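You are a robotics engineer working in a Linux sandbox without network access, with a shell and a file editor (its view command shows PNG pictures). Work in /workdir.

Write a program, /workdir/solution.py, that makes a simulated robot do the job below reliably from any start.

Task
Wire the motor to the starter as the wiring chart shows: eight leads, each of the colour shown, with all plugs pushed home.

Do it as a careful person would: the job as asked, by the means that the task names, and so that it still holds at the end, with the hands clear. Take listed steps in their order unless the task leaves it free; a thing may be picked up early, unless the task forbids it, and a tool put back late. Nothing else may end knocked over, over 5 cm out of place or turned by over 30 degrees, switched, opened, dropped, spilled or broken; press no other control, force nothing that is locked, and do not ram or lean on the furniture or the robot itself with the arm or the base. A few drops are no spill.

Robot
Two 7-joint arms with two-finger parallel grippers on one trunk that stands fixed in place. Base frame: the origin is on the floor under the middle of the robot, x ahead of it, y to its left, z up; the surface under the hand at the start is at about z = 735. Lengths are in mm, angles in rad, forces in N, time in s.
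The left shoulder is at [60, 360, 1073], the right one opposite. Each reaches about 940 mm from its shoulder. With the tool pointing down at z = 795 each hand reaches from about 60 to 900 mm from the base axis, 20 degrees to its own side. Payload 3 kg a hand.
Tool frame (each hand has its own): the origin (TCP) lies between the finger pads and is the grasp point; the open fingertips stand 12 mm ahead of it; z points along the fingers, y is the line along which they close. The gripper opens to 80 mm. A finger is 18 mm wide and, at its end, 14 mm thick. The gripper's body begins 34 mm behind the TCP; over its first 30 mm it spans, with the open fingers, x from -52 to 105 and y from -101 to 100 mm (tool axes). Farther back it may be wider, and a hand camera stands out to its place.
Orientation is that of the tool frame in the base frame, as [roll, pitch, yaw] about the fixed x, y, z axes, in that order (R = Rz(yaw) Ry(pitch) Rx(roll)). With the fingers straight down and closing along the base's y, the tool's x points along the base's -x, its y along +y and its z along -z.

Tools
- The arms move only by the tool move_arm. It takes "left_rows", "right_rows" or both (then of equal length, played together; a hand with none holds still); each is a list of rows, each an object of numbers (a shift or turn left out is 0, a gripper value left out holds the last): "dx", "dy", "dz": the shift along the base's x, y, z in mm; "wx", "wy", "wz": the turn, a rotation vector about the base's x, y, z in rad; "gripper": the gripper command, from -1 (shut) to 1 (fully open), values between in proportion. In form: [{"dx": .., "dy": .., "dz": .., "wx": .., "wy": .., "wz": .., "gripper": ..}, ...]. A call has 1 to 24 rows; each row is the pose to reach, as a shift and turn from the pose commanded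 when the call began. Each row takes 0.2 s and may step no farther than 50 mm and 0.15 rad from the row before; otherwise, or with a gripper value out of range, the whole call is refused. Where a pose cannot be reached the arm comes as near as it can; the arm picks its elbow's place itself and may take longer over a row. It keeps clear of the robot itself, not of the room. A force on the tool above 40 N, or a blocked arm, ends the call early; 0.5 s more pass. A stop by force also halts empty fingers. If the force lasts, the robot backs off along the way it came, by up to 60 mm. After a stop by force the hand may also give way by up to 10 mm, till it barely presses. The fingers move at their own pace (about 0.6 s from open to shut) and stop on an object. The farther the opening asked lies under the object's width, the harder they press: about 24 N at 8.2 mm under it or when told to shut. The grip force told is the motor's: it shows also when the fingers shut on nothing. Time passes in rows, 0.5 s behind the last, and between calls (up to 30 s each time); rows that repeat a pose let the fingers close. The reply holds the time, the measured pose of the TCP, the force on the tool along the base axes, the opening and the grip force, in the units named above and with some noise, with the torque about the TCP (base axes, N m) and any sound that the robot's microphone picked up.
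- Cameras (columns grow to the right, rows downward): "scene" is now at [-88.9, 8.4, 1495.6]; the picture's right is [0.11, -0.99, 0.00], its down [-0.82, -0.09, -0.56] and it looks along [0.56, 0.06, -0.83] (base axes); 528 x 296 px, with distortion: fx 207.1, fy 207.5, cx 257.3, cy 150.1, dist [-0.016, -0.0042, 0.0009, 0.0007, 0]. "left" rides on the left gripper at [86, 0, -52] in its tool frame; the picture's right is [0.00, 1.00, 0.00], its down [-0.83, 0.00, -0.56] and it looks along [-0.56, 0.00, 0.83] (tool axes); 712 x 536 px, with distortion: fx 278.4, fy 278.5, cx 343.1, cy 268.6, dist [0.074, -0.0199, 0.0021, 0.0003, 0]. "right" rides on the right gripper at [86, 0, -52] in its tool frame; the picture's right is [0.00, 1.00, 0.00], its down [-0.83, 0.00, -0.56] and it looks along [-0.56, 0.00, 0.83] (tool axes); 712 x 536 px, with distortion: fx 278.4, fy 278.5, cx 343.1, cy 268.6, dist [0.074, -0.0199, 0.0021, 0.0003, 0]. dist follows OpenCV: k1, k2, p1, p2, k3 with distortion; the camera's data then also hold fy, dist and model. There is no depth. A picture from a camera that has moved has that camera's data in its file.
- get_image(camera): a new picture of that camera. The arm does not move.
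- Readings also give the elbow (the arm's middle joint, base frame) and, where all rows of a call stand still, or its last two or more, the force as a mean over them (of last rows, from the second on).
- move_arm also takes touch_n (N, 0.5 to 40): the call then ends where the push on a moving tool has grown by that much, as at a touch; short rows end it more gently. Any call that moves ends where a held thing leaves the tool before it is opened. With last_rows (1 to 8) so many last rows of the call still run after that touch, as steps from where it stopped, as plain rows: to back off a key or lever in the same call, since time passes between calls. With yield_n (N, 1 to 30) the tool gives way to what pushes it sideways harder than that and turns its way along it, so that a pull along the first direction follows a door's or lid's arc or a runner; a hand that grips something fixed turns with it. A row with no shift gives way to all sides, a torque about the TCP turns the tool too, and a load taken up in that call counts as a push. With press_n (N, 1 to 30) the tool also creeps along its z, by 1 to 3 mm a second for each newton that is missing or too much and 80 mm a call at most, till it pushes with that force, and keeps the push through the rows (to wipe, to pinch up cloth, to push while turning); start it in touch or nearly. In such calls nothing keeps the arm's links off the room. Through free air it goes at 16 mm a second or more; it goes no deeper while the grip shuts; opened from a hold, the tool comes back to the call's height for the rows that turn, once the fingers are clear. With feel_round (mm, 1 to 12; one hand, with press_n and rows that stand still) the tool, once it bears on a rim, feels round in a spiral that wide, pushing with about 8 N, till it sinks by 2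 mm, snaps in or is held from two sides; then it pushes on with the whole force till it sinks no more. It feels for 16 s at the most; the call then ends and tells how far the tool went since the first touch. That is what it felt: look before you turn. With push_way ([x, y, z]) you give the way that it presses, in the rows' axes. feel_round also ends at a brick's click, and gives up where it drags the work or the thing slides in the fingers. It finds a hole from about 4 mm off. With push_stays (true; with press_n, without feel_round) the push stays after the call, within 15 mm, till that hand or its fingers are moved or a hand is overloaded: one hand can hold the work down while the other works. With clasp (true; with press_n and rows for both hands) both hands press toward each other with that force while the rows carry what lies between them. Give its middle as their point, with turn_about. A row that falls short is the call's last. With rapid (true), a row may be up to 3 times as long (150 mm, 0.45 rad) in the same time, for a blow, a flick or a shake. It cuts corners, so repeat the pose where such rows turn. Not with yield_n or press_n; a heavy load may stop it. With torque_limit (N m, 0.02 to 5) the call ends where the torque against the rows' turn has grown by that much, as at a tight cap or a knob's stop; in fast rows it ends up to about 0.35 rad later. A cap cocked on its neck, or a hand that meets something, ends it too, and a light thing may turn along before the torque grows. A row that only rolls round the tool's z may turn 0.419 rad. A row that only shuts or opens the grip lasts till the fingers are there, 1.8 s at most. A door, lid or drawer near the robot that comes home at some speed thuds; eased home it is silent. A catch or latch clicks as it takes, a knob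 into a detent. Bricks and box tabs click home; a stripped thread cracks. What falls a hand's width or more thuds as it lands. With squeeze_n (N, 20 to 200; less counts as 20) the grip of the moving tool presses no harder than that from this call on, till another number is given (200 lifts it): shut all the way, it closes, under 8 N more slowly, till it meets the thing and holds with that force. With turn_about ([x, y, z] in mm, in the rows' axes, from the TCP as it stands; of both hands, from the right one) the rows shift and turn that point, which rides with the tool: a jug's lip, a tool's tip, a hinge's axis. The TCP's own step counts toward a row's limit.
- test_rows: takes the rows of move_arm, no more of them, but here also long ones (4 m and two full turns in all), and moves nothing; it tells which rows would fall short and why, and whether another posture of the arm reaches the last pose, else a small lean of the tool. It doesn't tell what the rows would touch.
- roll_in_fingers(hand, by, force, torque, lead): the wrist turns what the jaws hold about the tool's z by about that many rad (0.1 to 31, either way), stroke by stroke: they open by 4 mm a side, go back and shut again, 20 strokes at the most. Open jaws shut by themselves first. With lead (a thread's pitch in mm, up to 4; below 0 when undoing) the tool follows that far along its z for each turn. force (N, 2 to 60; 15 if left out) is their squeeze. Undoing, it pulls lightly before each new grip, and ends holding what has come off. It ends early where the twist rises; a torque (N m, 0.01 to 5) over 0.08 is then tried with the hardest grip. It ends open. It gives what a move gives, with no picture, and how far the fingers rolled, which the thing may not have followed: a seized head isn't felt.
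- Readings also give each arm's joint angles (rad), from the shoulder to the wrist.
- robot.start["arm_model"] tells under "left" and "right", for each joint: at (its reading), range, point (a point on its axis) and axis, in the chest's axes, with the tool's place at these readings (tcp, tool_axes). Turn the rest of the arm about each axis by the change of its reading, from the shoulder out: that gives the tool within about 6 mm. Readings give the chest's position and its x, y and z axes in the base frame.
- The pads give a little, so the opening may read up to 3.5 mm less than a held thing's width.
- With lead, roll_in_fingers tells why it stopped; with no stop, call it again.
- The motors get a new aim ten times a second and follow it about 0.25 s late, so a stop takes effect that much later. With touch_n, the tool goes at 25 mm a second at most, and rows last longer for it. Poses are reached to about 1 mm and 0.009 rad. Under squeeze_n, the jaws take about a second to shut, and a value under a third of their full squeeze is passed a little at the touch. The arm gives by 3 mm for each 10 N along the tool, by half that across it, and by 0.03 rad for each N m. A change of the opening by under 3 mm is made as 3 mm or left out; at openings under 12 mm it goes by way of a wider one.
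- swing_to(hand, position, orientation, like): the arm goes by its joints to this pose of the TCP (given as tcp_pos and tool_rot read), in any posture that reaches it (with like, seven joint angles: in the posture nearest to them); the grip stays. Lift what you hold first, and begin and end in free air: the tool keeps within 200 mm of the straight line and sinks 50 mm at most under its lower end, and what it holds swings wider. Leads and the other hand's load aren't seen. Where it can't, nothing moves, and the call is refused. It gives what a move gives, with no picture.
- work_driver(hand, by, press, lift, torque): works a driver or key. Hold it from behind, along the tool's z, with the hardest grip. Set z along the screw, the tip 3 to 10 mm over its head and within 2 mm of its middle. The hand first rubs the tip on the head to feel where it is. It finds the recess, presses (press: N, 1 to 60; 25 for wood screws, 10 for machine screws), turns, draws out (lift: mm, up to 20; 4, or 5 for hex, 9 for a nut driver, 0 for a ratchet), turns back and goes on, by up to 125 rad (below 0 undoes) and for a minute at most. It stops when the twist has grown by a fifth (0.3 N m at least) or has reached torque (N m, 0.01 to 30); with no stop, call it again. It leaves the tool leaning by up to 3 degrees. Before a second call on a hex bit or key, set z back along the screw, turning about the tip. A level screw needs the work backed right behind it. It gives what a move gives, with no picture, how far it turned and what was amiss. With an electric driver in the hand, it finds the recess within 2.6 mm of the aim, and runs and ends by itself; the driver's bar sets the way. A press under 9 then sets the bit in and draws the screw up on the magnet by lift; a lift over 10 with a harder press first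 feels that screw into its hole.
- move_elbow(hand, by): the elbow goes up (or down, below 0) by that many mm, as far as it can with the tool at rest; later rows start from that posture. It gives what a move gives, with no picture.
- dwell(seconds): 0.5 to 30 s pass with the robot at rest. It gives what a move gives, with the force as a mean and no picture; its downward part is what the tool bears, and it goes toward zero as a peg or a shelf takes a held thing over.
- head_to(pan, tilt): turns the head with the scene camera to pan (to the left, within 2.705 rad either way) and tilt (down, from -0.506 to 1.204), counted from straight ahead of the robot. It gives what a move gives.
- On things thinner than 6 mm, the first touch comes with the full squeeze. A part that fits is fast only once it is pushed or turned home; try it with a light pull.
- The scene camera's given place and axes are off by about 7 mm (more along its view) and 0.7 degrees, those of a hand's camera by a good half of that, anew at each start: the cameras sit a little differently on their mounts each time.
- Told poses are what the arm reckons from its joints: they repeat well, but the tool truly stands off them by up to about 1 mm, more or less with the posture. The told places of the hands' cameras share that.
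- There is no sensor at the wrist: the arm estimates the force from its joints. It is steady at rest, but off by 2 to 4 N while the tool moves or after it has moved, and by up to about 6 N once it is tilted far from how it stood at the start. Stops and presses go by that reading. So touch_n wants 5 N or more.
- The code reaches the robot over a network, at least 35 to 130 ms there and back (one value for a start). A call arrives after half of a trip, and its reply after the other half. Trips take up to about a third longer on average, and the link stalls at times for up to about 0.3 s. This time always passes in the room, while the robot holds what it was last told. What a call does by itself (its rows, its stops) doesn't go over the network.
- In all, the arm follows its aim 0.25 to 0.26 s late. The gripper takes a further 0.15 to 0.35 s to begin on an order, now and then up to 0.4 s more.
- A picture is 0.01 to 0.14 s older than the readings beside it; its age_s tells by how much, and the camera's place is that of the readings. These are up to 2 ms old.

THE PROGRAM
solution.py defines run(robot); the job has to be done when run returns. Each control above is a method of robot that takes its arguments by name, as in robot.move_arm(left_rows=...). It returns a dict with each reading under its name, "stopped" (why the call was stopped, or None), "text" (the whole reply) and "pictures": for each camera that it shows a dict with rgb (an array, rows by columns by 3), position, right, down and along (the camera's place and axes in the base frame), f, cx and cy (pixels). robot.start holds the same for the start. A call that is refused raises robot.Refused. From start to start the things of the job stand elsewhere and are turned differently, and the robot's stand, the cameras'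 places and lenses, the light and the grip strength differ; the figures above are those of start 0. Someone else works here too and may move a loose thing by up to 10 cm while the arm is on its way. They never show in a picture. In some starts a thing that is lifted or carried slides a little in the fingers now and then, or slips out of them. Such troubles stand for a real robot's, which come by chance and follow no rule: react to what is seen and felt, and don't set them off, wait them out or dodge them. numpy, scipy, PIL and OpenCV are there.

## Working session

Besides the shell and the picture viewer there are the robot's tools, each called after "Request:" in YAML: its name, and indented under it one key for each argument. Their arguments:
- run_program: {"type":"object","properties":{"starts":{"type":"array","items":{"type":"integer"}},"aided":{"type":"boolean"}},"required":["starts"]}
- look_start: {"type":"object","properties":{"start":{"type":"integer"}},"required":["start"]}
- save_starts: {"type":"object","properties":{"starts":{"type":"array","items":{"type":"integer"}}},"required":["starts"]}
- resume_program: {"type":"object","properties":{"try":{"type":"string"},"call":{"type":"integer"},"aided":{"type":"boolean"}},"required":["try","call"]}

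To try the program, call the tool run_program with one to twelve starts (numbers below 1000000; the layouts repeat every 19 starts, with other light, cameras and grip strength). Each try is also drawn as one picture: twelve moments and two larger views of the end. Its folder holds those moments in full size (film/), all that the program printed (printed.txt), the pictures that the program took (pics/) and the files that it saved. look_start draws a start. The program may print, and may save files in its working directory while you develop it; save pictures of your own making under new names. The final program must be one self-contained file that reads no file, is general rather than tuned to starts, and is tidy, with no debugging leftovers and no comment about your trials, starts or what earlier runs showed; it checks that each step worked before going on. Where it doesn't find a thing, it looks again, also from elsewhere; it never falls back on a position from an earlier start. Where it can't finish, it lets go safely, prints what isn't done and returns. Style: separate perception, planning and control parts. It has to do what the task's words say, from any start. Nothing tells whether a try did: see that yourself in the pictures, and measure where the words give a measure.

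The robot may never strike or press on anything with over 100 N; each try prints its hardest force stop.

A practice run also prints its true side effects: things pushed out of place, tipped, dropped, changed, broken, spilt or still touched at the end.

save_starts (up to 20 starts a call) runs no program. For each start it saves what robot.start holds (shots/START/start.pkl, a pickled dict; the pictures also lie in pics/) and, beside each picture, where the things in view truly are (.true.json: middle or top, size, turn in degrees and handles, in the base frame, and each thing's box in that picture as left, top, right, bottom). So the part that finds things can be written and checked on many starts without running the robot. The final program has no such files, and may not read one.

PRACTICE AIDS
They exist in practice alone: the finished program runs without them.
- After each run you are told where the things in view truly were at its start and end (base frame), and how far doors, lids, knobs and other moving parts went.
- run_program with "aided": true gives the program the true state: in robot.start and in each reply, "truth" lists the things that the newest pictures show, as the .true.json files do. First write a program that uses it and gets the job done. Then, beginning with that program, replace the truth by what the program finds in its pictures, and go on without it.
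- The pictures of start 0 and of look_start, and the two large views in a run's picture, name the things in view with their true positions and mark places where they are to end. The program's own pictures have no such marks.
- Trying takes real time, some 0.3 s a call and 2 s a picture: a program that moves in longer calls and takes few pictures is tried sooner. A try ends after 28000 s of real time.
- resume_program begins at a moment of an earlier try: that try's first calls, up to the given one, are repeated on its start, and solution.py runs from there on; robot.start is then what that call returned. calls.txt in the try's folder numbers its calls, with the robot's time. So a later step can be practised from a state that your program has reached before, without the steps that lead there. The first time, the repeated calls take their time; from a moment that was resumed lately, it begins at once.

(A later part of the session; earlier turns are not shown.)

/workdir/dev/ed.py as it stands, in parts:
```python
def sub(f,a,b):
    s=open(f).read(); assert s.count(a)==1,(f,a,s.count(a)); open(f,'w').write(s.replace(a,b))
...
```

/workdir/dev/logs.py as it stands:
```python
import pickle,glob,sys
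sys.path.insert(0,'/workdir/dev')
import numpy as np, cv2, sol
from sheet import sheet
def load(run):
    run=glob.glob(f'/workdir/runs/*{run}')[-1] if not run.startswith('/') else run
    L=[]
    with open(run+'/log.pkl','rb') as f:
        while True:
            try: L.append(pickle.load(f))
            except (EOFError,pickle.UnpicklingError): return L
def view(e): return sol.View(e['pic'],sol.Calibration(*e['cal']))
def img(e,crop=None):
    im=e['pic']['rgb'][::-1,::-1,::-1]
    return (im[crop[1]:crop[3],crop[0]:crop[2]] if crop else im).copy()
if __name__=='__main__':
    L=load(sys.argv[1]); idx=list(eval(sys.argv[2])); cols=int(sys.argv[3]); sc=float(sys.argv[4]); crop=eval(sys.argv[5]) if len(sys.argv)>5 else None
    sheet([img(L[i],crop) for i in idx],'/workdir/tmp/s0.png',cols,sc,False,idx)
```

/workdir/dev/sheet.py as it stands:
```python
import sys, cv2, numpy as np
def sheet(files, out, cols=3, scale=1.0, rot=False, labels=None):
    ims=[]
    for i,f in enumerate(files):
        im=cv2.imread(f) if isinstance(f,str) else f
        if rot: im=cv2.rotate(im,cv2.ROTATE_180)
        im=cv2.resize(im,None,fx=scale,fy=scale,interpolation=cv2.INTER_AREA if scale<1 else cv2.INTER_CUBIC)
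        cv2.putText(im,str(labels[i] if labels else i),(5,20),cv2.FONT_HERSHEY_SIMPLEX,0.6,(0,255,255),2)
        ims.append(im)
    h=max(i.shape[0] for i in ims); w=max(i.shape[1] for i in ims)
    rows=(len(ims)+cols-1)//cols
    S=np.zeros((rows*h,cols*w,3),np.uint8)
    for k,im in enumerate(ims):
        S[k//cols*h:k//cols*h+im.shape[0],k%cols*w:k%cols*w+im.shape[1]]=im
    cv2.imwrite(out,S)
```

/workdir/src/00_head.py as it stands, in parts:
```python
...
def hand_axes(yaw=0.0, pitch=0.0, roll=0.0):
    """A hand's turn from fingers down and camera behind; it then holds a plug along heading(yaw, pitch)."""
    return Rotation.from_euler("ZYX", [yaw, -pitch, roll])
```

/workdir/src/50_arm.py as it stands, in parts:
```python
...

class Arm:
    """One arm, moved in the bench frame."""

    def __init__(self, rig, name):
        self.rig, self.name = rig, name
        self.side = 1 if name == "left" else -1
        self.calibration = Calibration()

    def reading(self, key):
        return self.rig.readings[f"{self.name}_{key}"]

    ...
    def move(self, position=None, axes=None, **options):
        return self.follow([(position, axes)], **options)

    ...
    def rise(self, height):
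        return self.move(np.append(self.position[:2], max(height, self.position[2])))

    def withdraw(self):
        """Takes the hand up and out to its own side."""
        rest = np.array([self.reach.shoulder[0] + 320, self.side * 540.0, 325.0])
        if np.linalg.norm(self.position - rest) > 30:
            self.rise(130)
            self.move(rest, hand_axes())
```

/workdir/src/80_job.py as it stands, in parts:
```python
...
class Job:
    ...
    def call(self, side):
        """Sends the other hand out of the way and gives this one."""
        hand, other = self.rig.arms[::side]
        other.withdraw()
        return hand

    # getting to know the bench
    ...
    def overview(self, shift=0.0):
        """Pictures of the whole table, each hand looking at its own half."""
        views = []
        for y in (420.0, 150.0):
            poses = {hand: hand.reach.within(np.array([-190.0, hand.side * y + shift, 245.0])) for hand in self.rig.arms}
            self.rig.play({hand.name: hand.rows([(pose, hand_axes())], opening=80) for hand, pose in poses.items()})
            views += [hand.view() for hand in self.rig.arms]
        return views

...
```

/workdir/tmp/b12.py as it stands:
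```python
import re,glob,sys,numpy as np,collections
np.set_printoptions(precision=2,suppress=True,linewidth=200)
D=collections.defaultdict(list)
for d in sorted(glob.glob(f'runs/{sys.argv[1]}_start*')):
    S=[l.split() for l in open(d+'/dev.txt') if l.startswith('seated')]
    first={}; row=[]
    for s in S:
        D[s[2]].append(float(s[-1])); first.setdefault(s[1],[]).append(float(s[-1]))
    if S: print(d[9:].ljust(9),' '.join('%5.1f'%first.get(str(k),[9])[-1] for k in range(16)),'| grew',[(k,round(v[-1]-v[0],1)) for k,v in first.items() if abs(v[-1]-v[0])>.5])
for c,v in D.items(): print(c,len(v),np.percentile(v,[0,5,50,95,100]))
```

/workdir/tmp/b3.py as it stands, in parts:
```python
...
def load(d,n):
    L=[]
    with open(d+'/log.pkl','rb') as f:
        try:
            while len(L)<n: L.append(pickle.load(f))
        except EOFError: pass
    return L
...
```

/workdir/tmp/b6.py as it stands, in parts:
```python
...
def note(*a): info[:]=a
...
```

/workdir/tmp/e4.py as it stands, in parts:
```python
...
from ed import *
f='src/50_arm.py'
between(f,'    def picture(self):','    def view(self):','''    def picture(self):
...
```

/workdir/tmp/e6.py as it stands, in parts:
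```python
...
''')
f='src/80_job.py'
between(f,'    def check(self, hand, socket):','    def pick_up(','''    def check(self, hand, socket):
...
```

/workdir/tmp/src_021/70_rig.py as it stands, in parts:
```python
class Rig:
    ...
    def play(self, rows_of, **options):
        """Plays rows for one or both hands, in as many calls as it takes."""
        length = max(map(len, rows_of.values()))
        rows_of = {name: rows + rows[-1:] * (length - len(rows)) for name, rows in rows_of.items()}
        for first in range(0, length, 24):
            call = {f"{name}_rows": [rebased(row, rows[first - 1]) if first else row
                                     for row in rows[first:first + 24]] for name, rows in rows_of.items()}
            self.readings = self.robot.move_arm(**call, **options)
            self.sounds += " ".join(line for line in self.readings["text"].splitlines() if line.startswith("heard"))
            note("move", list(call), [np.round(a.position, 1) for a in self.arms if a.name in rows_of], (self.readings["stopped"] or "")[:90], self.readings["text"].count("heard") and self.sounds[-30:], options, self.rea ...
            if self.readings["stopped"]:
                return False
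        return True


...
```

```bash
cd /workdir && awk '/seated 0 red/{f=1} f' runs/024_start28/dev.txt | head -75 | cut -c1-210; awk '/PIC 180/{f=1} f' runs/024_start23/dev.txt | head -16 | cut -c1-220
```

```text
seated 0 red [-12.7 231.6  34. ] y-0 p0.3 s0.75 out 0.07
move ['left_rows', 'right_rows'] [array([-189.1,  420.2,  245.1]), array([-190.2, -420.2,  245.2])]  0 {} 490.40
PIC 77 left t 491.50
PIC 78 right t 492.70
move ['left_rows', 'right_rows'] [array([-190. ,  150.2,  245.1]), array([-189.8, -149. ,  245.3])]  0 {} 494.90
PIC 79 left t 496.00
PIC 80 right t 497.30
SURVEY [0, 2, 8, 10] [('red', 2, 0.0), ('yellow', 2, 0.0), ('yellow', 1, 0.0), ('yellow', 1, 0.0), ('blue', 2, 4.0), ('green', 2, 0.0), ('white', 2, 0.0)]
STEP 1 yellow [-82.5 498.    6. ] y7 p0.0 s1.19 -> 9 [array([-79.3, -52.2, 140. ])] cost 0.00
move ['right_rows'] [array([-189.7, -149.5,  245. ])]  0 {} 501.30
move ['right_rows'] [array([-192. , -540.3,  324.3])]  0 {} 503.90
move ['left_rows'] [array([-102.1,  525.4,   75. ])]  0 {} 506.70
PIC 81 left t 507.80
move ['left_rows'] [array([-93.4, 467.3,  75. ])]  0 {} 509.00
PIC 82 left t 510.10
close yellow [-85.7 497.4   6. ] y4 p-0.0 s0.65 crowd 0.00 back 3.00 lean 0.00
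move ['left_rows'] [array([-88.1, 496.6,  33.8])]  0 {} 512.00
move ['left_rows'] [array([-89.7, 497.1,  34.3])]  0 {} 513.50
move ['left_rows'] [array([-88.7, 497.2,  34.3])]  0 {} 514.40
move ['left_rows'] [array([-89.3, 497.5,  14.4])]  0 {'touch_n': 8} 515.80
down 0.00 [-0.6  0.4  0.2]
move ['left_rows'] [array([-89.3, 497.7,  14.2])]  0 {} 517.20
shut 10.90 28.40
move ['left_rows'] [array([-88.5, 497. ,  43.6])]  0 {} 518.20
move ['left_rows'] [array([-55. , 567.7, 450.3])]  0 {} 522.00
move ['left_rows'] [array([-152.2,  153.1,  450. ])]  0 {} 526.00
move ['left_rows'] [array([-79.5, -52.1, 139.8])]  0 {} 530.30
move ['left_rows'] [array([-45.3, -52.2, 117.4])]  0 {} 531.30
PIC 83 left t 532.50
box 8 [ 4.5 -5.6] -0.50
move ['left_rows'] [array([-31.5, -57.4,  96.4])]  0 {} 533.70
PIC 84 left t 534.80
box 8 [ 5.4 -5.9] -0.67
held yellow [ 3.6  0.  -8.2] y0 p-0.2 s0.65 | firm yellow [ 4.  -0.9 -7.2] y0 p1.1 s1.01
move ['left_rows'] [array([-30.5, -56.8,  41.7])]  0 {} 537.10
move ['left_rows'] [array([-29. , -57.1,  42.1])] stopped in row 3 (left hand): the force on the tool changed by as much as was asked; the c 0 {'touch_n': 8} 538.30
probe -3.42 [ 0.1 -1.6  0.3] [ 1.5 -0.3  0.4]
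move ['left_rows'] [array([-20.1, -53. ,  43.7])] stopped in row 3 (left hand): it sank and bears again, or is held from two sides; the comm 0 {'press_n': 10, 'feel_round': 6, 'push_way': [0.9999147684213615, -
feel 5.34 [10.4  3.8  2. ]
move ['left_rows'] [array([-13.7, -53. ,  42.9])]  heard: snap {'touch_n': 24} 545.10
push 11.67 [-20.4   5.4   5.2] heard: snap
move ['left_rows'] [array([-13.3, -52.9,  42.8])]  0 {} 547.00
move ['left_rows'] [array([ -7.2, -54. ,  73.9])]  0 {} 548.20
move ['left_rows'] [array([ -7.1, -53.2, 114.9])]  0 {} 549.20
move ['left_rows'] [array([-29.4, -57.1, 115. ])]  0 {} 550.50
PIC 85 left t 551.60
box 8 [ 4.9 -3.2] -0.90
seated 9 yellow [ -8.4 -54.2  34.1] y-1 p0.3 s0.60 out 0.61
move ['left_rows'] [array([-11.3, -55.2,  61.3])]  0 {} 553.20
move ['left_rows'] [array([-11.2, -53.6,  61.5])]  0 {} 554.00
move ['left_rows'] [array([-11.3, -54. ,  41.2])]  0 {'touch_n': 8} 555.40
down 0.00 [ 0.1  0.2 -0.3]
move ['left_rows'] [array([-11.3, -53.1,  41. ])]  0 {} 557.10
shut 10.70 29.30
move ['left_rows'] [array([-11.2, -53.1,  41.1])]  0 {'touch_n': 24} 558.50
press 0.61 [-11.9   5.1   3.8] heard: snap
move ['left_rows'] [array([-11.2, -53. ,  41.1])]  0 {} 560.50
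move ['left_rows'] [array([ -7.1, -54.8,  71.6])]  0 {} 561.70
move ['left_rows'] [array([ -7. , -53.7, 115.1])]  0 {} 562.80
move ['left_rows'] [array([-29.1, -55.4, 114.6])]  0 {} 564.10
PIC 86 left t 565.20
box 8 [ 5.  -4.2] -0.90
seated 9 yellow [ -8.9 -54.8  34. ] y-1 p0.1 s0.57 out 1.26
move ['left_rows', 'right_rows'] [array([-190.3,  420.8,  245. ]), array([-190.2, -420.1,  245.1])]  0 {} 568.80
PIC 87 left t 569.90
PIC 88 right t 571.20
move ['left_rows', 'right_rows'] [array([-190.2,  149.4,  244.7]), array([-189.8, -150.2,  244.4])]  0 {} 573.60
PIC 89 left t 574.80
PIC 90 right t 576.00
SURVEY [0, 2, 8, 9, 10] [('red', 2, 0.0), ('yellow', 1, 0.0), ('yellow', 1, 0.0), ('yellow', 1, 0.0), ('blue', 2, 3.0), ('green', 2, 0.0), ('white', 2, 0.0)]
STEP 1 yellow [-205.5  129.     6. ] y82 p0.0 s1.16 -> 1 [] cost 0.00
move ['right_rows'] [array([-189.7, -150.3,  244.3])]  0 {} 579.30
move ['right_rows'] [array([-192.4, -539.7,  326.2])]  0 {} 581.90
move ['left_rows'] [array([-236.5,  118.2,   74.7])]  0 {} 584.90
PIC 91 left t 586.00
PIC 180 right t 1113.10
close yellow [-105.3 -457.5    6. ] y-7 p-0.0 s0.68 crowd 0.00 back 3.00 lean 0.00
move ['right_rows'] [array([-109.1, -457.7,   34. ])]  0 {} 1114.90
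move ['right_rows'] [array([-107.2, -456.7,   34.2])]  0 {} 1115.80
move ['right_rows'] [array([-108.4, -457.1,   34.3])]  0 {} 1116.60
move ['right_rows'] [array([-108.7, -457.4,   14.1])]  0 {'touch_n': 8} 1118.00
down 0.00 [-0.4 -0.2 -0.1]
move ['right_rows'] [array([-108.8, -457.2,   14.1])]  0 {} 1119.70
shut 10.70 28.00
move ['right_rows'] [array([-108.6, -457.3,   44.8])]  0 {} 1120.80
move ['right_rows'] [array([ -55.7, -383.9,  449.8])]  0 {} 1124.60
move ['right_rows'] [array([-139. ,    3.3,  450. ])]  0 {} 1128.60
move ['right_rows'] [array([-139.6,    5. ,  447.6])]  0 {} 1129.40
MISHAP the right hand did not get where it was sent
move ['right_rows'] [array([-139.6,    5. ,  447.6])]  0 {} 1130.30
move ['right_rows'] [array([-139.8,    5.7,  478. ])]  0 {} 1133.40
```

```bash
cd /workdir && awk '/^PIC/{p=$2" "$3} /^box /{print p, $0}' runs/024_start28/dev.txt | awk '{printf "%s | ", $0; if (NR%3==0) print ""}' | cut -c1-200; ls runs/024_start28 runs/024_start28/film; grep -n "" runs/024_start28/calls.txt | sed -n '395,402p' | cut -c1-250
```

```text
47 left box 0 [-0.4 -0.6] 0.21 | 48 left box 0 [-0.3 -0.6] 0.15 | 49 left box 0 [-0.3 -0.6] 0.15 | 
56 left box 8 [-0.2 -0.7] 0.15 | 57 left box 8 [-0.2 -0.6] 0.13 | 58 left box 8 [ 0.2 -0.4] -0.05 | 
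65 left box 8 [-0.  -0.3] 0.03 | 66 left box 8 [-0.3 -0.4] 0.06 | 67 left box 8 [ 0.3 -0.2] -0.25 | 
74 left box 0 [ 1.6 -1.4] -0.04 | 75 left box 0 [ 1.9 -1.5] -0.10 | 76 left box 0 [ 1.6 -1.1] 0.03 | 
83 left box 8 [ 4.5 -5.6] -0.50 | 84 left box 8 [ 5.4 -5.9] -0.67 | 85 left box 8 [ 4.9 -3.2] -0.90 | 
86 left box 8 [ 5.  -4.2] -0.90 | 93 left box 0 [ 3.3 -4.1] -0.15 | 94 left box 0 [ 4.3 -5. ] -0.45 | 
95 left box 0 [ 2.9 -2.9] -0.07 | 102 right box 8 [1.  1.3] -0.91 | 103 right box 8 [1.2 1.3] -0.93 | 
104 right box 8 [0.7 1.2] -0.91 | 117 left box 8 [ 5.  -2.7] -0.84 | 118 left box 0 [ 2.9 -1.1] 0.12 | 
119 left box 0 [3.8 0.4] 0.31 | 120 left box 0 [ 3.2 -0.8] 0.23 | 133 left box 0 [ 3.2 -1.2] 0.18 | 
134 left box 8 [ 4.9 -3.2] -0.87 | 135 left box 8 [ 6.2 -5. ] -1.11 | 136 left box 8 [ 4.7 -2. ] -0.87 | 
143 left box 0 [ 3.3 -0. ] 0.33 | 144 left box 0 [3.6 0.3] 0.30 | 145 left box 0 [ 3.7 -1.3] 0.57 | 
152 left box 8 [4.4 0.4] -0.74 | 153 left box 8 [5.2 1.4] -0.64 | 154 left box 8 [4.8 0.7] -0.75 | 
161 left box 0 [ 3.9 -0.6] 0.62 | 162 left box 0 [4.5 0.6] 0.73 | 163 left box 0 [ 5.  -1.4] 1.33 | 
170 right box 8 [1.  1.2] -0.96 | 171 right box 8 [1. 1.] -0.99 | 172 right box 8 [1.2 1.2] -0.97 | 
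179 left box 0 [ 4.7 -1.3] 1.46 | 180 left box 0 [ 5.1 -0.6] 1.56 | 181 left box 0 [ 5.7 -2. ] 2.03 | 
188 right box 8 [1.1 1.2] -0.98 | 189 right box 8 [1.5 1.3] -0.96 | 190 right box 8 [1.5 1.2] -0.95 | 
197 left box 0 [ 6.2 -3.3] 1.84 | 198 left box 0 [ 7.4 -1.6] 2.23 | 199 left box 0 [ 6.4 -3.8] 2.07 | 
206 right box 8 [1.3 1.4] -0.97 | 207 right box 8 [1.  1.3] -0.97 | 208 right box 8 [1.  1.5] -1.01 | 
215 left box 0 [ 6.7 -4.7] 2.07 | 216 left box 0 [ 7.6 -6.2] 1.81 | 217 left box 0 [ 6.4 -4.3] 2.09 | 
218 left box 0 [ 6.7 -5.6] 1.92 | 219 left box 0 [ 6.4 -5.3] 1.97 | 220 left box 0 [ 6.2 -4.8] 2.02 | 
221 left box 0 [ 6.8 -4.4] 2.11 | 222 left box 0 [ 6.1 -3.7] 2.17 | 223 left box 0 [ 6.3 -2.9] 2.19 | 
224 left box 0 [ 6.  -2.5] 2.27 | 225 left box 0 [ 6.2 -2.1] 2.29 | 226 left box 8 [ 5.1 -3.8] -1.00 | 
227 right box 8 [0.8 1.5] -0.99 | 228 right box 8 [0.9 1.8] -0.98 | 229 right box 8 [1.  1.4] -1.02 | 
230 right box 8 [1.2 1.3] -1.03 | 231 right box 8 [1.4 1.3] -0.96 | 232 right box 8 [1.4 1.3] -0.99 | 
233 right box 8 [1.2 1.4] -1.00 | 
runs/024_start28:
calls.txt
dev.txt
film
film.png
log.pkl
pics
printed.txt
solution.py

runs/024_start28/film:
00_0s.png
01_47s.png
02_109s.png
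03_158s.png
04_223s.png
05_349s.png
06_483s.png
07_745s.png
08_874s.png
09_1023s.png
10_1259s.png
11_1413s.png
395:395 586.2 s get_image
396:396 587.3 s move_arm
397:397 588.4 s dwell
398:398 588.5 s get_image
399:399 590.0 s move_arm
400:400 591.4 s move_arm
401:401 593.0 s move_arm
402:402 595.0 s move_arm
```

View /workdir/runs/024_start28/film.png

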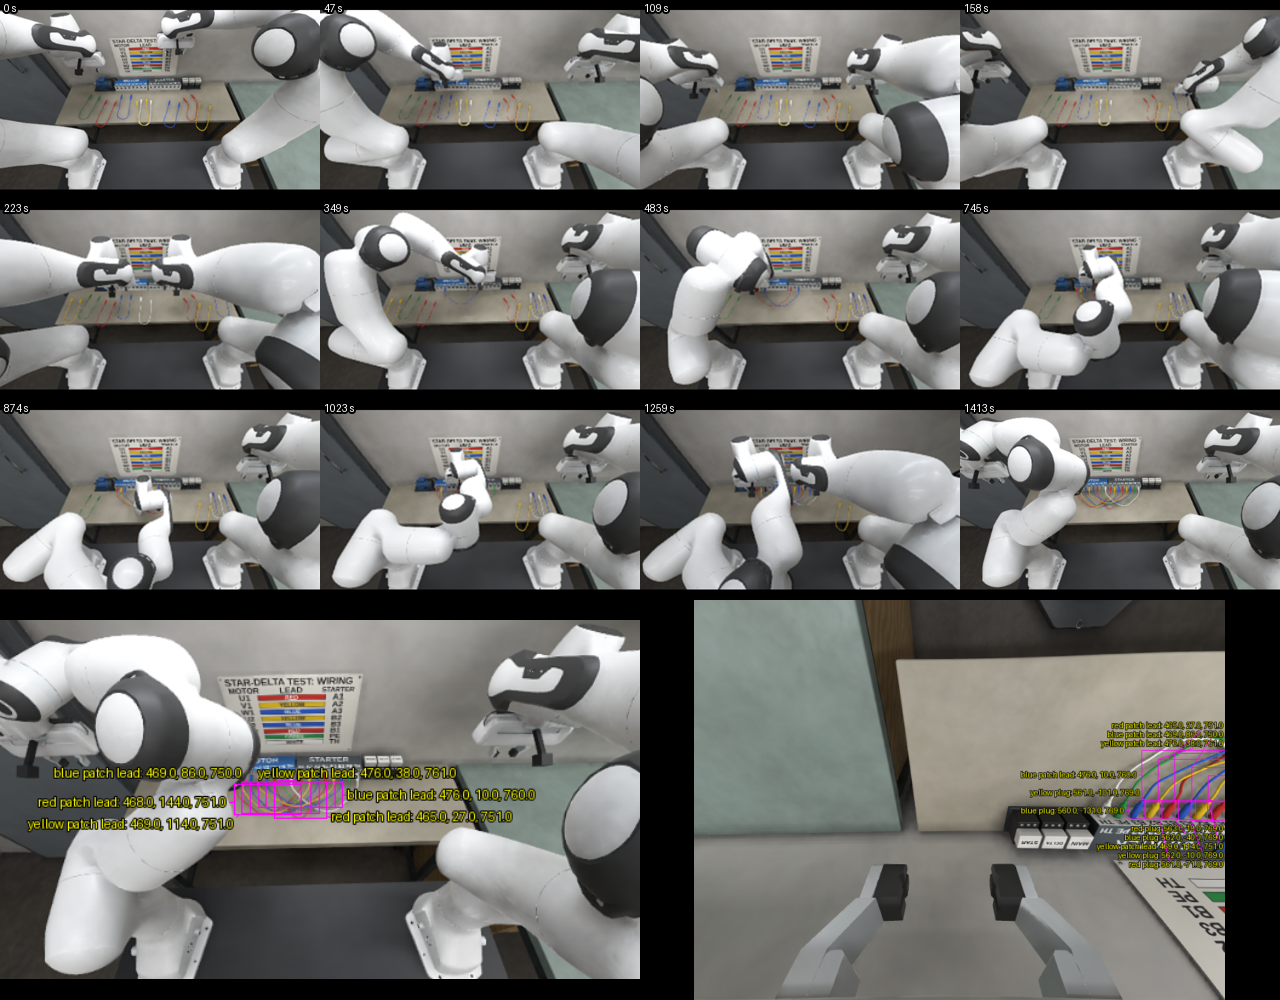

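```bash
cd /workdir && grep -n -E " (531\.3|530\.3|494\.9|490\.4) s" runs/024_start28/calls.txt; cat > solution.py <<'E'
import numpy as np
def show(tag, r):
    print(tag, 't', r['time_s'], 'tcp', r['left_tcp_pos'], 'rot', r['left_tool_rot'], 'elbow', r['left_elbow'], 'q', r['left_joint angles'], 'F', r['left_ft_force'], r.get('stopped'))
def run(robot):
    show('start', robot.dwell(seconds=0.5))
    for i in range(3):
        r = robot.move_elbow(hand='left', by=400)
        show('elbow', r)
        print(r['text'][:300])
    robot.get_image(camera='scene')
E
```

```text
327:327 490.4 s move_arm
332:332 494.9 s move_arm
353:353 530.3 s move_arm
354:354 531.3 s move_arm
```

Request:
resume_program:
  try: "024_start28"
  call: 353

```text
start 28: the program ran to its end; ended at 536 s after 5 calls; force stops 0; side effects: sd yellow lead3 b is still touched; picture: runs/025_start28/film.png
truly, at the start (base frame, mm): red patch lead middle [348.0, 339.0, 737.0]; red plug middle [467.0, 349.0, 741.0], turned 77.0 degrees; red plug middle [451.0, 278.0, 741.0], turned 77.0 degrees; yellow patch lead middle [308.0, -323.0, 736.0]; yellow plug middle [427.0, -330.0, 741.0], turned 69.0 degrees; yellow plug middle [401.0, -397.0, 741.0], turned 69.0 degrees; blue patch lead middle [397.0, 210.0, 738.0]; blue plug middle [513.0, 240.0, 741.0], turned 87.0 degrees; blue plug middle [509.0, 168.0, 741.0], turned 87.0 degrees; yellow patch lead middle [350.0, 74.0, 738.0]; yellow plug middle [454.0, 122.0, 741.0], turned 97.0 degrees; yellow plug middle [473.0, 52.0, 741.0], turned 92.0 degrees; blue patch lead middle [330.0, -113.0, 737.0]; blue plug middle [450.0, -114.0, 741.0], turned 72.0 degrees; blue plug middle [428.0, -182.0, 741.0], turned 72.0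 degrees; red patch lead middle [377.0, -269.0, 738.0]
truly, at the end (base frame, mm): red patch lead middle [468.0, 145.0, 752.0]; red plug middle [559.0, 272.0, 769.0], turned 90.0 degrees; red plug middle [561.0, 19.0, 769.0], turned 90.0 degrees; yellow patch lead middle [308.0, -323.0, 736.0]; yellow plug middle [427.0, -330.0, 741.0], turned 69.0 degrees; yellow plug middle [401.0, -397.0, 741.0], turned 69.0 degrees; blue patch lead middle [468.0, 87.0, 750.0]; blue plug middle [559.0, 212.0, 769.0], turned 90.0 degrees; blue plug middle [560.0, -41.0, 769.0], turned 89.0 degrees; yellow patch lead middle [372.0, 18.0, 779.0]; yellow plug middle [356.0, 174.0, 741.0], turned 158.0 degrees; yellow plug middle [496.0, -12.0, 868.0], turned 90.0 degrees; blue patch lead middle [393.0, -483.0, 738.0]; blue plug middle [520.0, -455.0, 741.0], turned 87.0 degrees; blue plug middle [492.0, -530.0, 742.0], turned 91.0 degrees; red patch lead middle [377.0, -269.0, 738.0]
start t 531.4 tcp [492.7, -11.5, 874.6] rot [-3.14, -0.004, 3.141] elbow [18.0, 39.0, 1116.9] q [-1.185, -1.415, 1.625, 2.035, 1.457, 1.457, -0.066] F [0.2, 0.3, -0.4] None
elbow t 533.8 tcp [493.0, -12.0, 875.0] rot [-3.14, -0.003, 3.136] elbow [160.0, 190.0, 1333.1] q [-1.885, -0.417, 2.594, 2.135, 0.351, 0.677, 0.464] F [0.7, -2.0, 0.1] None
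time_s: 533.8
left_tcp_pos: [493.0, -12.0, 875.0]
left_tool_rot: [-3.14, -0.003, 3.136]
left_ft_force: [0.7, -2.0, 0.1]
left_moment: [0.17, 0.13, 0.04]
left_finger_gap: 10.9
left_gripper_force: 29.1
left_joint angles: [-1.885, -0.417, 2.594, 2.135, 0.351, 0.677, 0.464]
left_elbow: [160.0, 190.0, 133
elbow t 535.0 tcp [492.9, -11.9, 874.9] rot [-3.14, -0.003, 3.136] elbow [181.1, 214.0, 1339.0] q [-2.135, -0.372, 2.845, 2.143, 0.183, 0.651, 0.576] F [1.3, -0.8, -0.4] None
time_s: 535.0
left_tcp_pos: [492.9, -11.9, 874.9]
left_tool_rot: [-3.14, -0.003, 3.136]
left_ft_force: [1.3, -0.8, -0.4]
left_moment: [0.09, 0.22, 0.0]
left_finger_gap: 10.9
left_gripper_force: 29.2
left_joint angles: [-2.135, -0.372, 2.845, 2.143, 0.183, 0.651, 0.576]
left_elbow: [181.1, 214.0, 133
elbow t 535.9 tcp [492.7, -12.0, 874.7] rot [-3.14, -0.005, 3.136] elbow [180.9, 213.0, 1339.0] q [-2.133, -0.372, 2.843, 2.143, 0.185, 0.651, 0.578] F [1.1, -0.8, -0.4] None
time_s: 535.9
left_tcp_pos: [492.7, -12.0, 874.7]
left_tool_rot: [-3.14, -0.005, 3.136]
left_ft_force: [1.1, -0.8, -0.4]
left_moment: [0.1, 0.2, 0.01]
left_finger_gap: 10.9
left_gripper_force: 28.7
left_joint angles: [-2.133, -0.372, 2.843, 2.143, 0.185, 0.651, 0.578]
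left_elbow: [180.9, 213.0, 1339
```

```bash
cd /workdir && cat > solution.py <<'E'
import numpy as np
def show(tag, r):
    print(tag, 't', r['time_s'], 'tcp', r['left_tcp_pos'], 'elbow', r['left_elbow'], 'q', r['left_joint angles'], r.get('stopped'))
def go(robot, r, p):
    d = np.array(p, float) - r['left_tcp_pos']; n = int(np.ceil(np.linalg.norm(d) / 40))
    return robot.move_arm(left_rows=[dict(zip(('dx','dy','dz'), (d*k/n).tolist())) for k in range(1, n+1)])
def run(robot):
    r = robot.dwell(seconds=0.5)
    print([(np.round(j['range'],2).tolist()) for j in robot.start['arm_model']['left']['joints']] if 'arm_model' in robot.start else robot.start.keys())
    for p in ([380, 190, 980], [380, 460, 980], [320, 540, 1060]):
        r = go(robot, r, p); show('go', r)
    try:
        r = robot.swing_to(hand='left', position=list(r['left_tcp_pos']), orientation=list(r['left_tool_rot']), like=[-0.5, -0.5, 0, 2.6, 0, 1.0, -0.5])
        show('swing', r); print(r['text'][-400:])
    except robot.Refused as e:
        print('refused', e)
    for p in ([380, 460, 980], [380, 190, 980], [492, -12, 875]):
        r = go(robot, r, p); show('go', r)
E
python3 - <<'E'
import pickle,glob
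s=pickle.load(open(sorted(glob.glob('/workdir/shots/*/start.pkl'))[0],'rb'))
print(s['arm_model']['left'])
E
```

```text
{'at': [-0.39741, -0.33772, 0.01344, 2.62009, 0.00593, 0.85923, -0.38799], 'range': [[-2.86234, 2.86234], [-1.72788, 1.72788], [-2.86234, 2.86234], [0.10472, 3.03687], [-2.86234, 2.86234], [-0.57596, 3.12414], [-3.64774, 2.07694]], 'point': [[60.0, 360.0, 0.0], [60.0, 360.0, 0.0], [-36.6, 319.5, 298.1], [35.6, 348.6, 325.5], [354.8, 478.7, 137.2], [354.8, 478.7, 137.2], [436.3, 512.0, 30.2]], 'axis': [[0.0, 0.0, -1.0], [-0.387, 0.9221, 0.0], [0.3056, 0.1282, -0.9435], [-0.3752, 0.9269, 0.0045], [-0.701, -0.2869, 0.6529], [-0.3788, 0.9255, 0.0], [-0.0001, 0.0, 1.0]], 'slides': [False, False, False, False, False, False, False], 'tcp': [436.3, 512.0, -69.8], 'tool_axes': [[-1.0, -0.0005, -0.0001], [-0.0005, 1.0, 0.0], [0.0001, 0.0, -1.0]]}
```

```bash
cd /workdir && sed -i "/arm_model/d; s/like=\[-0.5, -0.5, 0, 2.6, 0, 1.0, -0.5\]/like=[-0.5, -0.5, 0, 2.6, 0, 1.0, -0.5]/" solution.py && cat solution.py | head -20
```

```text
import numpy as np
def show(tag, r):
    print(tag, 't', r['time_s'], 'tcp', r['left_tcp_pos'], 'elbow', r['left_elbow'], 'q', r['left_joint angles'], r.get('stopped'))
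def go(robot, r, p):
    d = np.array(p, float) - r['left_tcp_pos']; n = int(np.ceil(np.linalg.norm(d) / 40))
    return robot.move_arm(left_rows=[dict(zip(('dx','dy','dz'), (d*k/n).tolist())) for k in range(1, n+1)])
def run(robot):
    r = robot.dwell(seconds=0.5)
    for p in ([380, 190, 980], [380, 460, 980], [320, 540, 1060]):
        r = go(robot, r, p); show('go', r)
    try:
        r = robot.swing_to(hand='left', position=list(r['left_tcp_pos']), orientation=list(r['left_tool_rot']), like=[-0.5, -0.5, 0, 2.6, 0, 1.0, -0.5])
        show('swing', r); print(r['text'][-400:])
    except robot.Refused as e:
        print('refused', e)
    for p in ([380, 460, 980], [380, 190, 980], [492, -12, 875]):
        r = go(robot, r, p); show('go', r)
```

Request:
resume_program:
  try: "024_start28"
  call: 353

```text
start 28: the program ran to its end; ended at 546 s after 8 calls; force stops 0; side effects: sd yellow lead3 b is still touched; picture: runs/026_start28/film.png
truly, at the start (base frame, mm): red patch lead middle [348.0, 339.0, 737.0]; red plug middle [467.0, 349.0, 741.0], turned 77.0 degrees; red plug middle [451.0, 278.0, 741.0], turned 77.0 degrees; yellow patch lead middle [308.0, -323.0, 736.0]; yellow plug middle [427.0, -330.0, 741.0], turned 69.0 degrees; yellow plug middle [401.0, -397.0, 741.0], turned 69.0 degrees; blue patch lead middle [397.0, 210.0, 738.0]; blue plug middle [513.0, 240.0, 741.0], turned 87.0 degrees; blue plug middle [509.0, 168.0, 741.0], turned 87.0 degrees; yellow patch lead middle [350.0, 74.0, 738.0]; yellow plug middle [454.0, 122.0, 741.0], turned 97.0 degrees; yellow plug middle [473.0, 52.0, 741.0], turned 92.0 degrees; blue patch lead middle [330.0, -113.0, 737.0]; blue plug middle [450.0, -114.0, 741.0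], turned 72.0 degrees; blue plug middle [428.0, -182.0, 741.0], turned 72.0 degrees; red patch lead middle [377.0, -269.0, 738.0]
truly, at the end (base frame, mm): red patch lead middle [468.0, 145.0, 752.0]; red plug middle [559.0, 272.0, 769.0], turned 90.0 degrees; red plug middle [561.0, 19.0, 769.0], turned 90.0 degrees; yellow patch lead middle [308.0, -323.0, 736.0]; yellow plug middle [427.0, -330.0, 741.0], turned 69.0 degrees; yellow plug middle [401.0, -397.0, 741.0], turned 69.0 degrees; blue patch lead middle [468.0, 87.0, 750.0]; blue plug middle [559.0, 212.0, 769.0], turned 90.0 degrees; blue plug middle [560.0, -41.0, 769.0], turned 89.0 degrees; yellow patch lead middle [348.0, 35.0, 762.0]; yellow plug middle [297.0, 89.0, 589.0], turned -170.0 degrees; yellow plug middle [496.0, -11.0, 870.0], turned 90.0 degrees; blue patch lead middle [393.0, -483.0, 738.0]; blue plug middle [520.0, -455.0, 741.0], turned 87.0 degrees; blue plug middle [492.0, -530.0, 742.0], turned 91.0 degrees; red patch lead middle [377.0, -269.0, 738.0]
go t 533.5 tcp [380.1, 189.7, 979.5] elbow [-85.0, 79.1, 1157.0] q [-0.846, -1.393, 1.225, 2.66, 1.185, 1.571, -0.394] None
go t 535.5 tcp [379.7, 460.7, 980.6] elbow [95.0, 77.9, 1235.1] q [-1.431, -1.15, 1.126, 2.759, 1.007, 1.337, -1.077] None
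go t 537.1 tcp [320.2, 539.3, 1060.6] elbow [127.1, 100.0, 1259.0] q [-1.593, -1.126, 0.836, 2.705, 0.74, 1.435, -1.272] None
swing t 539.5 tcp [320.3, 539.5, 1060.4] elbow [-65.0, 273.0, 1361.8] q [-0.606, -0.742, 0.003, 2.766, 0.0, 1.121, -0.602] None
]
right_tool_rot: [-3.138, 0.002, -3.14]
right_ft_force: [-1.1, -0.1, -1.5]
right_moment: [-0.01, -0.05, -0.11]
right_finger_gap: 79.5
right_gripper_force: 0.0
right_joint angles: [-0.585, -0.628, 0.164, 2.69, 0.106, 1.073, -0.504]
right_elbow: [-31.8, -283.0, 1377.0]
chest position: [0.1, -0.0, 1073.0]
chest axes: [[1.0, 0.0, 0.0], [0.0, 1.0, 0.0], [0.0, 0.0, 1.0]]
head pan, tilt: [-0.028, 0.951]
go t 541.1 tcp [379.3, 459.8, 980.1] elbow [-17.9, 305.0, 1384.9] q [-0.463, -0.546, 0.176, 2.852, 0.12, 0.834, -0.396] None
go t 543.1 tcp [380.4, 190.0, 979.8] elbow [-33.0, 301.0, 1380.1] q [-0.106, -0.52, 0.627, 2.756, 0.394, 0.864, 0.187] None
go t 545.9 tcp [491.9, -10.9, 875.4] elbow [261.2, 310.0, 1324.9] q [-0.03, 0.48, 0.745, 2.126, -0.494, 0.719, 1.042] None
```

```bash
cd /workdir && python3 - <<'E'
import sys; sys.path.insert(0,'dev')
from ed import sub
f='src/50_arm.py'
sub(f,'''class Arm:
''','''REST_POSTURE = [-0.5, -0.6, 0.0, 2.7, 0.0, 1.1, -0.5]       # joint angles with the elbow up


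class Arm:
''')
sub(f,'''            self.rise(130)
            self.move(rest, hand_axes())
''','''            self.rise(130)
            self.move(rest, hand_axes())

    def straighten(self):
        """Brings back an elbow that has wandered; a twisted arm moves and feels less truly."""
        if abs(self.reading("joint angles")[2]) > 0.6:
            self.withdraw()
            with suppress(self.rig.robot.Refused):
                self.rig.readings = self.rig.robot.swing_to(hand=self.name, position=list(self.reading("tcp_pos")),
                                                            orientation=list(self.reading("tool_rot")), like=REST_POSTURE)
            note("swing", self.name, self.reading("joint angles"), self.rig.readings["stopped"], self.rig.readings["time_s"])  #DEV
''')
f='src/70_rig.py'
sub(f,'options, self.readings["time_s"])  #DEV','options, self.readings["time_s"], "q", [a.reading("joint angles") for a in self.arms if a.name in rows_of])  #DEV')
f='src/80_job.py'
sub(f,'''        hand, other = self.rig.arms[::side]
        other.withdraw()
        return hand
''','''        hand, other = self.rig.arms[::side]
        other.withdraw()
        return hand
''')
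sub(f,'''        views = []
        for y in (420.0, 150.0):
''','''        views = []
        for hand in self.rig.arms:
            hand.straighten()
        for y in (420.0, 150.0):
''')
E
python3 dev/build.py; grep -n "straighten" solution.py
```

```text
1050:    def straighten(self):
1391:            hand.straighten()
```

Request:
run_program:
  starts: [28,33]
  aided: true

```text
start 28: the program ran to its end; ended at 1304 s after 956 calls; force stops 0; side effects: none; picture: runs/027_start28/film.png
truly, at the start (base frame, mm): red patch lead middle [348.0, 339.0, 737.0]; red plug middle [467.0, 349.0, 741.0], turned 77.0 degrees; red plug middle [451.0, 278.0, 741.0], turned 77.0 degrees; yellow patch lead middle [308.0, -323.0, 736.0]; yellow plug middle [427.0, -330.0, 741.0], turned 69.0 degrees; yellow plug middle [401.0, -397.0, 741.0], turned 69.0 degrees; blue patch lead middle [397.0, 210.0, 738.0]; blue plug middle [513.0, 240.0, 741.0], turned 87.0 degrees; blue plug middle [509.0, 168.0, 741.0], turned 87.0 degrees; yellow patch lead middle [350.0, 74.0, 738.0]; yellow plug middle [454.0, 122.0, 741.0], turned 97.0 degrees; yellow plug middle [473.0, 52.0, 741.0], turned 92.0 degrees; blue patch lead middle [330.0, -113.0, 737.0]; blue plug middle [450.0, -114.0, 741.0], turned 72.0 degrees; blue plug middle [428.0, -182.0, 741.0], turned 72.0 degrees; red patch lead middle [377.0, -269.0, 738.0]
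truly, at the end (base frame, mm): red patch lead middle [468.0, 145.0, 751.0]; red plug middle [561.0, 19.0, 769.0], turned 89.0 degrees; yellow patch lead middle [478.0, 40.0, 753.0]; yellow plug middle [560.0, 182.0, 769.0], turned 91.0 degrees; yellow plug middle [560.0, -101.0, 769.0], turned 89.0 degrees; blue patch lead middle [469.0, 86.0, 749.0]; blue plug middle [560.0, 212.0, 769.0], turned 90.0 degrees; blue plug middle [560.0, -41.0, 769.0], turned 89.0 degrees; yellow patch lead middle [468.0, 116.0, 751.0]; yellow plug middle [559.0, 242.0, 769.0], turned 91.0 degrees; yellow plug middle [560.0, -11.0, 769.0], turned 89.0 degrees; blue patch lead middle [476.0, 9.0, 756.0]; blue plug middle [560.0, 152.0, 769.0], turned 91.0 degrees; blue plug middle [560.0, -131.0, 769.0], turned 89.0 degrees; red patch lead middle [460.0, 41.0, 751.0]; red plug middle [560.0, 122.0, 769.0], turned 91.0 degrees
All eight leads are wired as the chart shows, with all plugs home.

start 33: the program ran to its end; ended at 1447 s after 1045 calls; force stops 0; side effects: none; picture: runs/027_start33/film.png
truly, at the start (base frame, mm): red patch lead middle [364.0, 404.0, 738.0]; red plug middle [484.0, 393.0, 741.0], turned 68.0 degrees; red plug middle [455.0, 326.0, 741.0], turned 66.0 degrees; yellow patch lead middle [355.0, -278.0, 737.0]; yellow plug middle [462.0, -226.0, 741.0], turned 98.0 degrees; yellow plug middle [473.0, -297.0, 741.0], turned 98.0 degrees; blue patch lead middle [414.0, 311.0, 738.0]; blue plug middle [527.0, 347.0, 741.0], turned 90.0 degrees; blue plug middle [527.0, 275.0, 741.0], turned 90.0 degrees; yellow patch lead middle [385.0, 177.0, 738.0]; yellow plug middle [497.0, 223.0, 741.0], turned 96.0 degrees; yellow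 plug middle [501.0, 151.0, 741.0], turned 92.0 degrees; blue patch lead middle [291.0, -11.0, 734.0]; blue plug middle [408.0, 12.0, 741.0], turned 84.0 degrees; blue plug middle [400.0, -60.0, 741.0], turned 84.0 degrees; red patch lead middle [339.0, -158.0, 737.0]
truly, at the end (base frame, mm): red patch lead middle [459.0, 126.0, 748.0]; red plug middle [562.0, 221.0, 769.0], turned 91.0 degrees; red plug middle [560.0, 29.0, 769.0], turned 89.0 degrees; yellow patch lead middle [476.0, 138.0, 758.0]; yellow plug middle [560.0, -1.0, 769.0], turned 89.0 degrees; blue patch lead middle [469.0, 184.0, 751.0]; blue plug middle [561.0, 59.0, 769.0], turned 89.0 degrees; yellow patch lead middle [468.0, 215.0, 751.0]; yellow plug middle [561.0, 89.0, 769.0], turned 89.0 degrees; blue patch lead middle [480.0, 111.0, 760.0]; blue plug middle [560.0, -31.0, 769.0], turned 90.0 degrees; blue plug middle [562.0, 250.0, 769.0], turned -88.0 degrees; red patch lead middle [468.0, 245.0, 750.0]; red plug middle [561.0, 119.0, 769.0], turned 89.0 degrees; green patch lead middle [469.0, 66.0, 751.0]; green plug middle [563.0, 191.0, 769.0], turned 91.0 degrees
Trying again: a red plug has slid too far in the fingers.
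All eight leads are wired as the chart shows, with all plugs home.
```

```bash
cd /workdir && cat > tmp/c2.py <<'E'
import sys,glob,re,ast
for d in sorted(glob.glob(f'runs/{sys.argv[1]}_start*')):
    q=None; out=[]
    for l in open(d+'/dev.txt'):
        if l.startswith('move') and ' q [[' in l:
            q=ast.literal_eval(l.split(' q ')[1])[0]; h=l[7]
        if l.startswith('swing'): out.append('SW'+l[6]+('!' if 'None' not in l else ''))
        if l.startswith('held'): out.append('%s%.1f'%(h,q[2]))
        if l.startswith('probe') and float(l.split()[1])<1: out[-1]+='(p%s)'%l.split()[1]
        if l.startswith('feel'): out[-1]+='f'
        if l.startswith('MISHAP'): out.append('MIS')
    print(d[5:],' '.join(out))
E
python3 tmp/c2.py 027; python3 tmp/b12.py 027 | head -2; awk '/^PIC/{p=$2" "$3} /^box /{print p, $0}' runs/027_start28/dev.txt | awk '{printf "%s | ", $0; if (NR%3==0) print ""}' | cut -c1-200 | head -18; grep -B12 -A3 MISHAP runs/027_start33/dev.txt | cut -c1-200
```

```text
027_start28 SWl SWr l0.4 l0.4 l0.6 SWl l2.1(p-0.28)f SWl l0.5 l0.5f r0.5f l-0.1f r0.8 SWl SWr SWr SWr l0.5f r0.3 r0.4f l-0.6 r0.6 SWl SWr l2.4(p-0.01)f SWl l0.7 SWl l-0.4
027_start33 SWr l0.8 SWl l0.2 MIS r-0.5 l0.6 SWl SWr r-0.4 l0.4f SWr l0.9 SWl l0.1f l0.1 l0.0(p0.20)f l0.1 r0.6f SWr l-0.0 r0.7f SWl SWr l2.1f SWl r0.8 SWr l-0.1
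start28    -0.3  -0.0  -0.2  -0.1  -0.4  -0.3  -0.3  -0.1  -0.2   0.4   0.2   0.1   0.4   0.1   0.3  -0.1 | grew [('9', 0.6), ('14', 0.8)]
start33     0.4   0.5   0.4   0.2   0.3   0.1   0.3   0.1   0.4   0.2   0.4   0.3   0.4   0.5   0.5   0.1 | grew [('3', -0.6)]
47 left box 0 [-0.  -0.4] 0.06 | 48 left box 0 [-0.1 -0.6] 0.06 | 49 left box 0 [ 0.3 -0.7] 0.07 | 
56 left box 8 [-0.7 -0.4] 0.08 | 57 left box 8 [-0.5 -0.5] 0.00 | 58 left box 8 [-0.3 -0.9] 0.06 | 
65 left box 8 [-1.1 -0.4] 0.17 | 66 left box 8 [-1.2  0.2] 0.22 | 67 left box 8 [-0.6 -0.3] -0.00 | 
74 left box 0 [ 1.9 -1.5] -0.16 | 75 left box 0 [ 1.9 -1.8] -0.30 | 76 left box 0 [ 1.9 -1.3] -0.09 | 
83 left box 0 [-0.  -0.4] 0.14 | 84 left box 0 [ 0.2 -0.5] 0.08 | 85 left box 0 [ 0.  -0.3] 0.11 | 
92 left box 8 [-0.8 -0.1] 0.01 | 93 left box 8 [-0.5 -0.2] 0.12 | 94 left box 8 [ 0.3 -0.4] -0.23 | 
101 right box 8 [0.4 0.8] -0.25 | 102 right box 8 [0.1 0.9] -0.30 | 103 right box 8 [0.  0.9] -0.29 | 
110 left box 0 [ 0.6 -0.3] 0.08 | 111 left box 0 [ 0.7 -0.6] 0.02 | 112 left box 0 [ 0.3 -0.2] 0.07 | 
119 right box 8 [0.6 0.7] -0.32 | 120 right box 8 [-0.1  0.7] -0.28 | 121 right box 8 [0.4 0.7] -0.33 | 
134 left box 8 [-0.2 -0.5] -0.28 | 135 left box 0 [-0.4 -0.5] 0.02 | 136 left box 0 [-0.3 -0.4] 0.00 | 
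137 left box 0 [-0.3 -0.7] 0.11 | 144 right box 8 [0.1 0.8] -0.29 | 145 right box 8 [0.1 0.9] -0.31 | 
146 right box 8 [-0.   0.6] -0.30 | 153 right box 8 [0.1 0.6] -0.36 | 154 right box 8 [0.1 0.3] -0.37 | 
155 right box 8 [0.1 0.3] -0.32 | 162 left box 0 [1.4 0.3] 0.25 | 163 left box 0 [1.5 0.7] 0.32 | 
164 left box 0 [1.4 0.2] 0.44 | 171 right box 8 [0.1 0.3] -0.29 | 172 right box 8 [0.3 0.8] -0.27 | 
173 right box 8 [0.1 0.8] -0.36 | 180 left box 0 [ 1.8 -0.4] 0.31 | 181 left box 0 [2.3 0. ] 0.33 | 
182 left box 0 [ 1.6 -0.4] 0.34 | 189 left box 8 [-0.9 -1.1] -0.45 | 190 left box 8 [-0.7 -1.1] -0.50 | 
191 left box 8 [-1.2 -1.1] -0.49 | 198 left box 0 [ 1.  -0.1] 0.37 | 199 left box 0 [1.4 0.5] 0.49 | 
200 left box 0 [1.3 0. ] 0.43 | 201 left box 0 [ 1.3 -0.9] 0.27 | 202 left box 0 [ 1.2 -0.5] 0.26 | 
move ['left_rows'] [array([-215.1,  -95.1,   14.3])]  0 {'touch_n': 8} 466.90 q [[0.501, 0.456, 0.211, 2.531, -0.522, 0.192, -0.265]]
down 0.00 [-0.1 -0.2  0.1]
move ['left_rows'] [array([-215. ,  -94.9,   14.5])]  0 {} 468.50 q [[0.499, 0.456, 0.213, 2.531, -0.522, 0.192, -0.265]]
shut 10.60 27.70
move ['left_rows'] [array([-215.2,  -94.3,  104.9])]  0 {} 470.50 q [[0.284, 0.168, 0.492, 2.611, -0.211, 0.394, -0.504]]
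move ['left_rows'] [array([ -46.1, -113. ,  117.7])]  0 {} 473.60 q [[0.452, 0.412, 0.166, 2.133, -0.12, 0.606, 0.695]]
PIC 78 left t 474.80
box 8 [-0.6  0.5] 0.03
move ['left_rows'] [array([ -36.3, -112. ,   96.4])]  0 {} 475.70 q [[0.452, 0.476, 0.154, 2.096, -0.126, 0.581, 0.698]]
PIC 79 left t 476.80
box 8 [-0.8  0.5] 0.04
held red [ 3.1  0.  -8.5] y0 p0.2 s0.67 | firm red [  2.4   0.2 -14. ] y-0 p12.5 s0.94
MISHAP a red plug has slid too far in the fingers
move ['left_rows'] [array([ -36.6, -111.5,  104.9])]  0 {} 478.10 q [[0.45, 0.456, 0.157, 2.101, -0.122, 0.597, 0.695]]
move ['left_rows'] [array([-213.2,  -95.6,  106. ])]  0 {} 481.10 q [[0.276, 0.169, 0.499, 2.604, -0.213, 0.4, -0.469]]
move ['left_rows'] [array([-212.7,  -96.7,   20. ])] stopped in row 12 (left hand): the force on the tool changed by as much as was asked; the  0 {'touch_n': 8} 485.50 q [[0.442, 0.449, 0.264, 2.525, 
```

```bash
cd /workdir && grep -E "^(STEP|SURVEY|PIC)" runs/027_start28/dev.txt | awk '/^PIC/{p=$2} !/^PIC/{print p, $0}' | cut -c1-200 | sed -n 19,30p; grep -c "cost 8\.[0-9]*$" runs/024*/dev.txt | head -0; grep -H "^STEP.* 34\. *\]" runs/02[1347]*/dev.txt | cut -c1-150; python3 dev/logs.py 027_start28 "[124,125]" 2 1.0
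```

```text
98 SURVEY [0, 1, 2, 8, 9, 10] [('red', 2, 0.0), ('yellow', 1, 0.0), ('yellow', 1, 0.0), ('blue', 2, 6.0), ('green', 2, 0.0), ('white', 2, 0.0)]
98 STEP -1 yellow [-169.5 -438.     6. ] y-22 p0.0 s1.18 -> 12 [array([ -79.8, -142.4,  140. ])] cost 0.24
107 SURVEY [0, 1, 2, 8, 9, 10, 12] [('red', 2, 0.0), ('yellow', 1, 0.0), ('blue', 2, 6.0), ('green', 2, 0.0), ('white', 2, 0.0)]
107 STEP 1 yellow [-162.   12.    6.] y68 p0.0 s1.15 -> 3 [] cost 1.49
116 SURVEY [0, 1, 2, 3, 8, 9, 10, 12] [('red', 2, 0.0), ('blue', 2, 6.0), ('green', 2, 0.0), ('white', 2, 0.0)]
116 STEP -1 red [-102. -270.    6.] y22 p0.0 s1.11 -> 11 [array([ -79.9, -111.1,  140. ])] cost 0.38
125 SURVEY [0, 1, 2, 3, 8, 9, 10, 11, 12] [('blue', 2, 6.0), ('green', 2, 0.0), ('white', 2, 0.0)]
129 SURVEY [0, 1, 2, 3, 8, 9, 10, 11, 12] [('blue', 2, 4.0), ('green', 2, 0.0), ('white', 2, 0.0)]
133 SURVEY [0, 1, 2, 3, 8, 9, 10, 11, 12] [('blue', 2, 6.0), ('green', 2, 0.0), ('white', 2, 0.0)]
133 STEP 1 red [ -13.7 -111.2   34. ] y-0 p0.0 s1.00 -> 5 [array([-79.6,  81.8, 140. ])] cost 8.30
141 SURVEY [0, 1, 2, 3, 5, 8, 9, 10, 12] [('red', 1, 0.0), ('blue', 2, 6.0), ('green', 2, 0.0), ('white', 2, 0.0)]
141 STEP -1 red [-150. -108.    6.] y-53 p0.0 s1.05 -> 11 [] cost 0.00
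runs/021_start7/dev.txt:STEP 1 red [-14.2 -22.   34. ] y0 p0.0 s1.00 -> 0 [array([-80., 232., 140.])] cost 8.25
runs/024_start28/dev.txt:STEP 1 red [ -13.2 -110.5   34. ] y-1 p0.0 s1.00 -> 5 [array([-77.2,  79.1, 140. ])] cost 8.31
runs/024_start28/dev.txt:STEP 1 red [-10.9  81.1  34. ] y0 p0.0 s1.00 -> 11 [array([ -74.7, -114.7,  140. ])] cost 8.18
runs/027_start28/dev.txt:STEP 1 red [ -13.7 -111.2   34. ] y-0 p0.0 s1.00 -> 5 [array([-79.6,  81.8, 140. ])] cost 8.30
```

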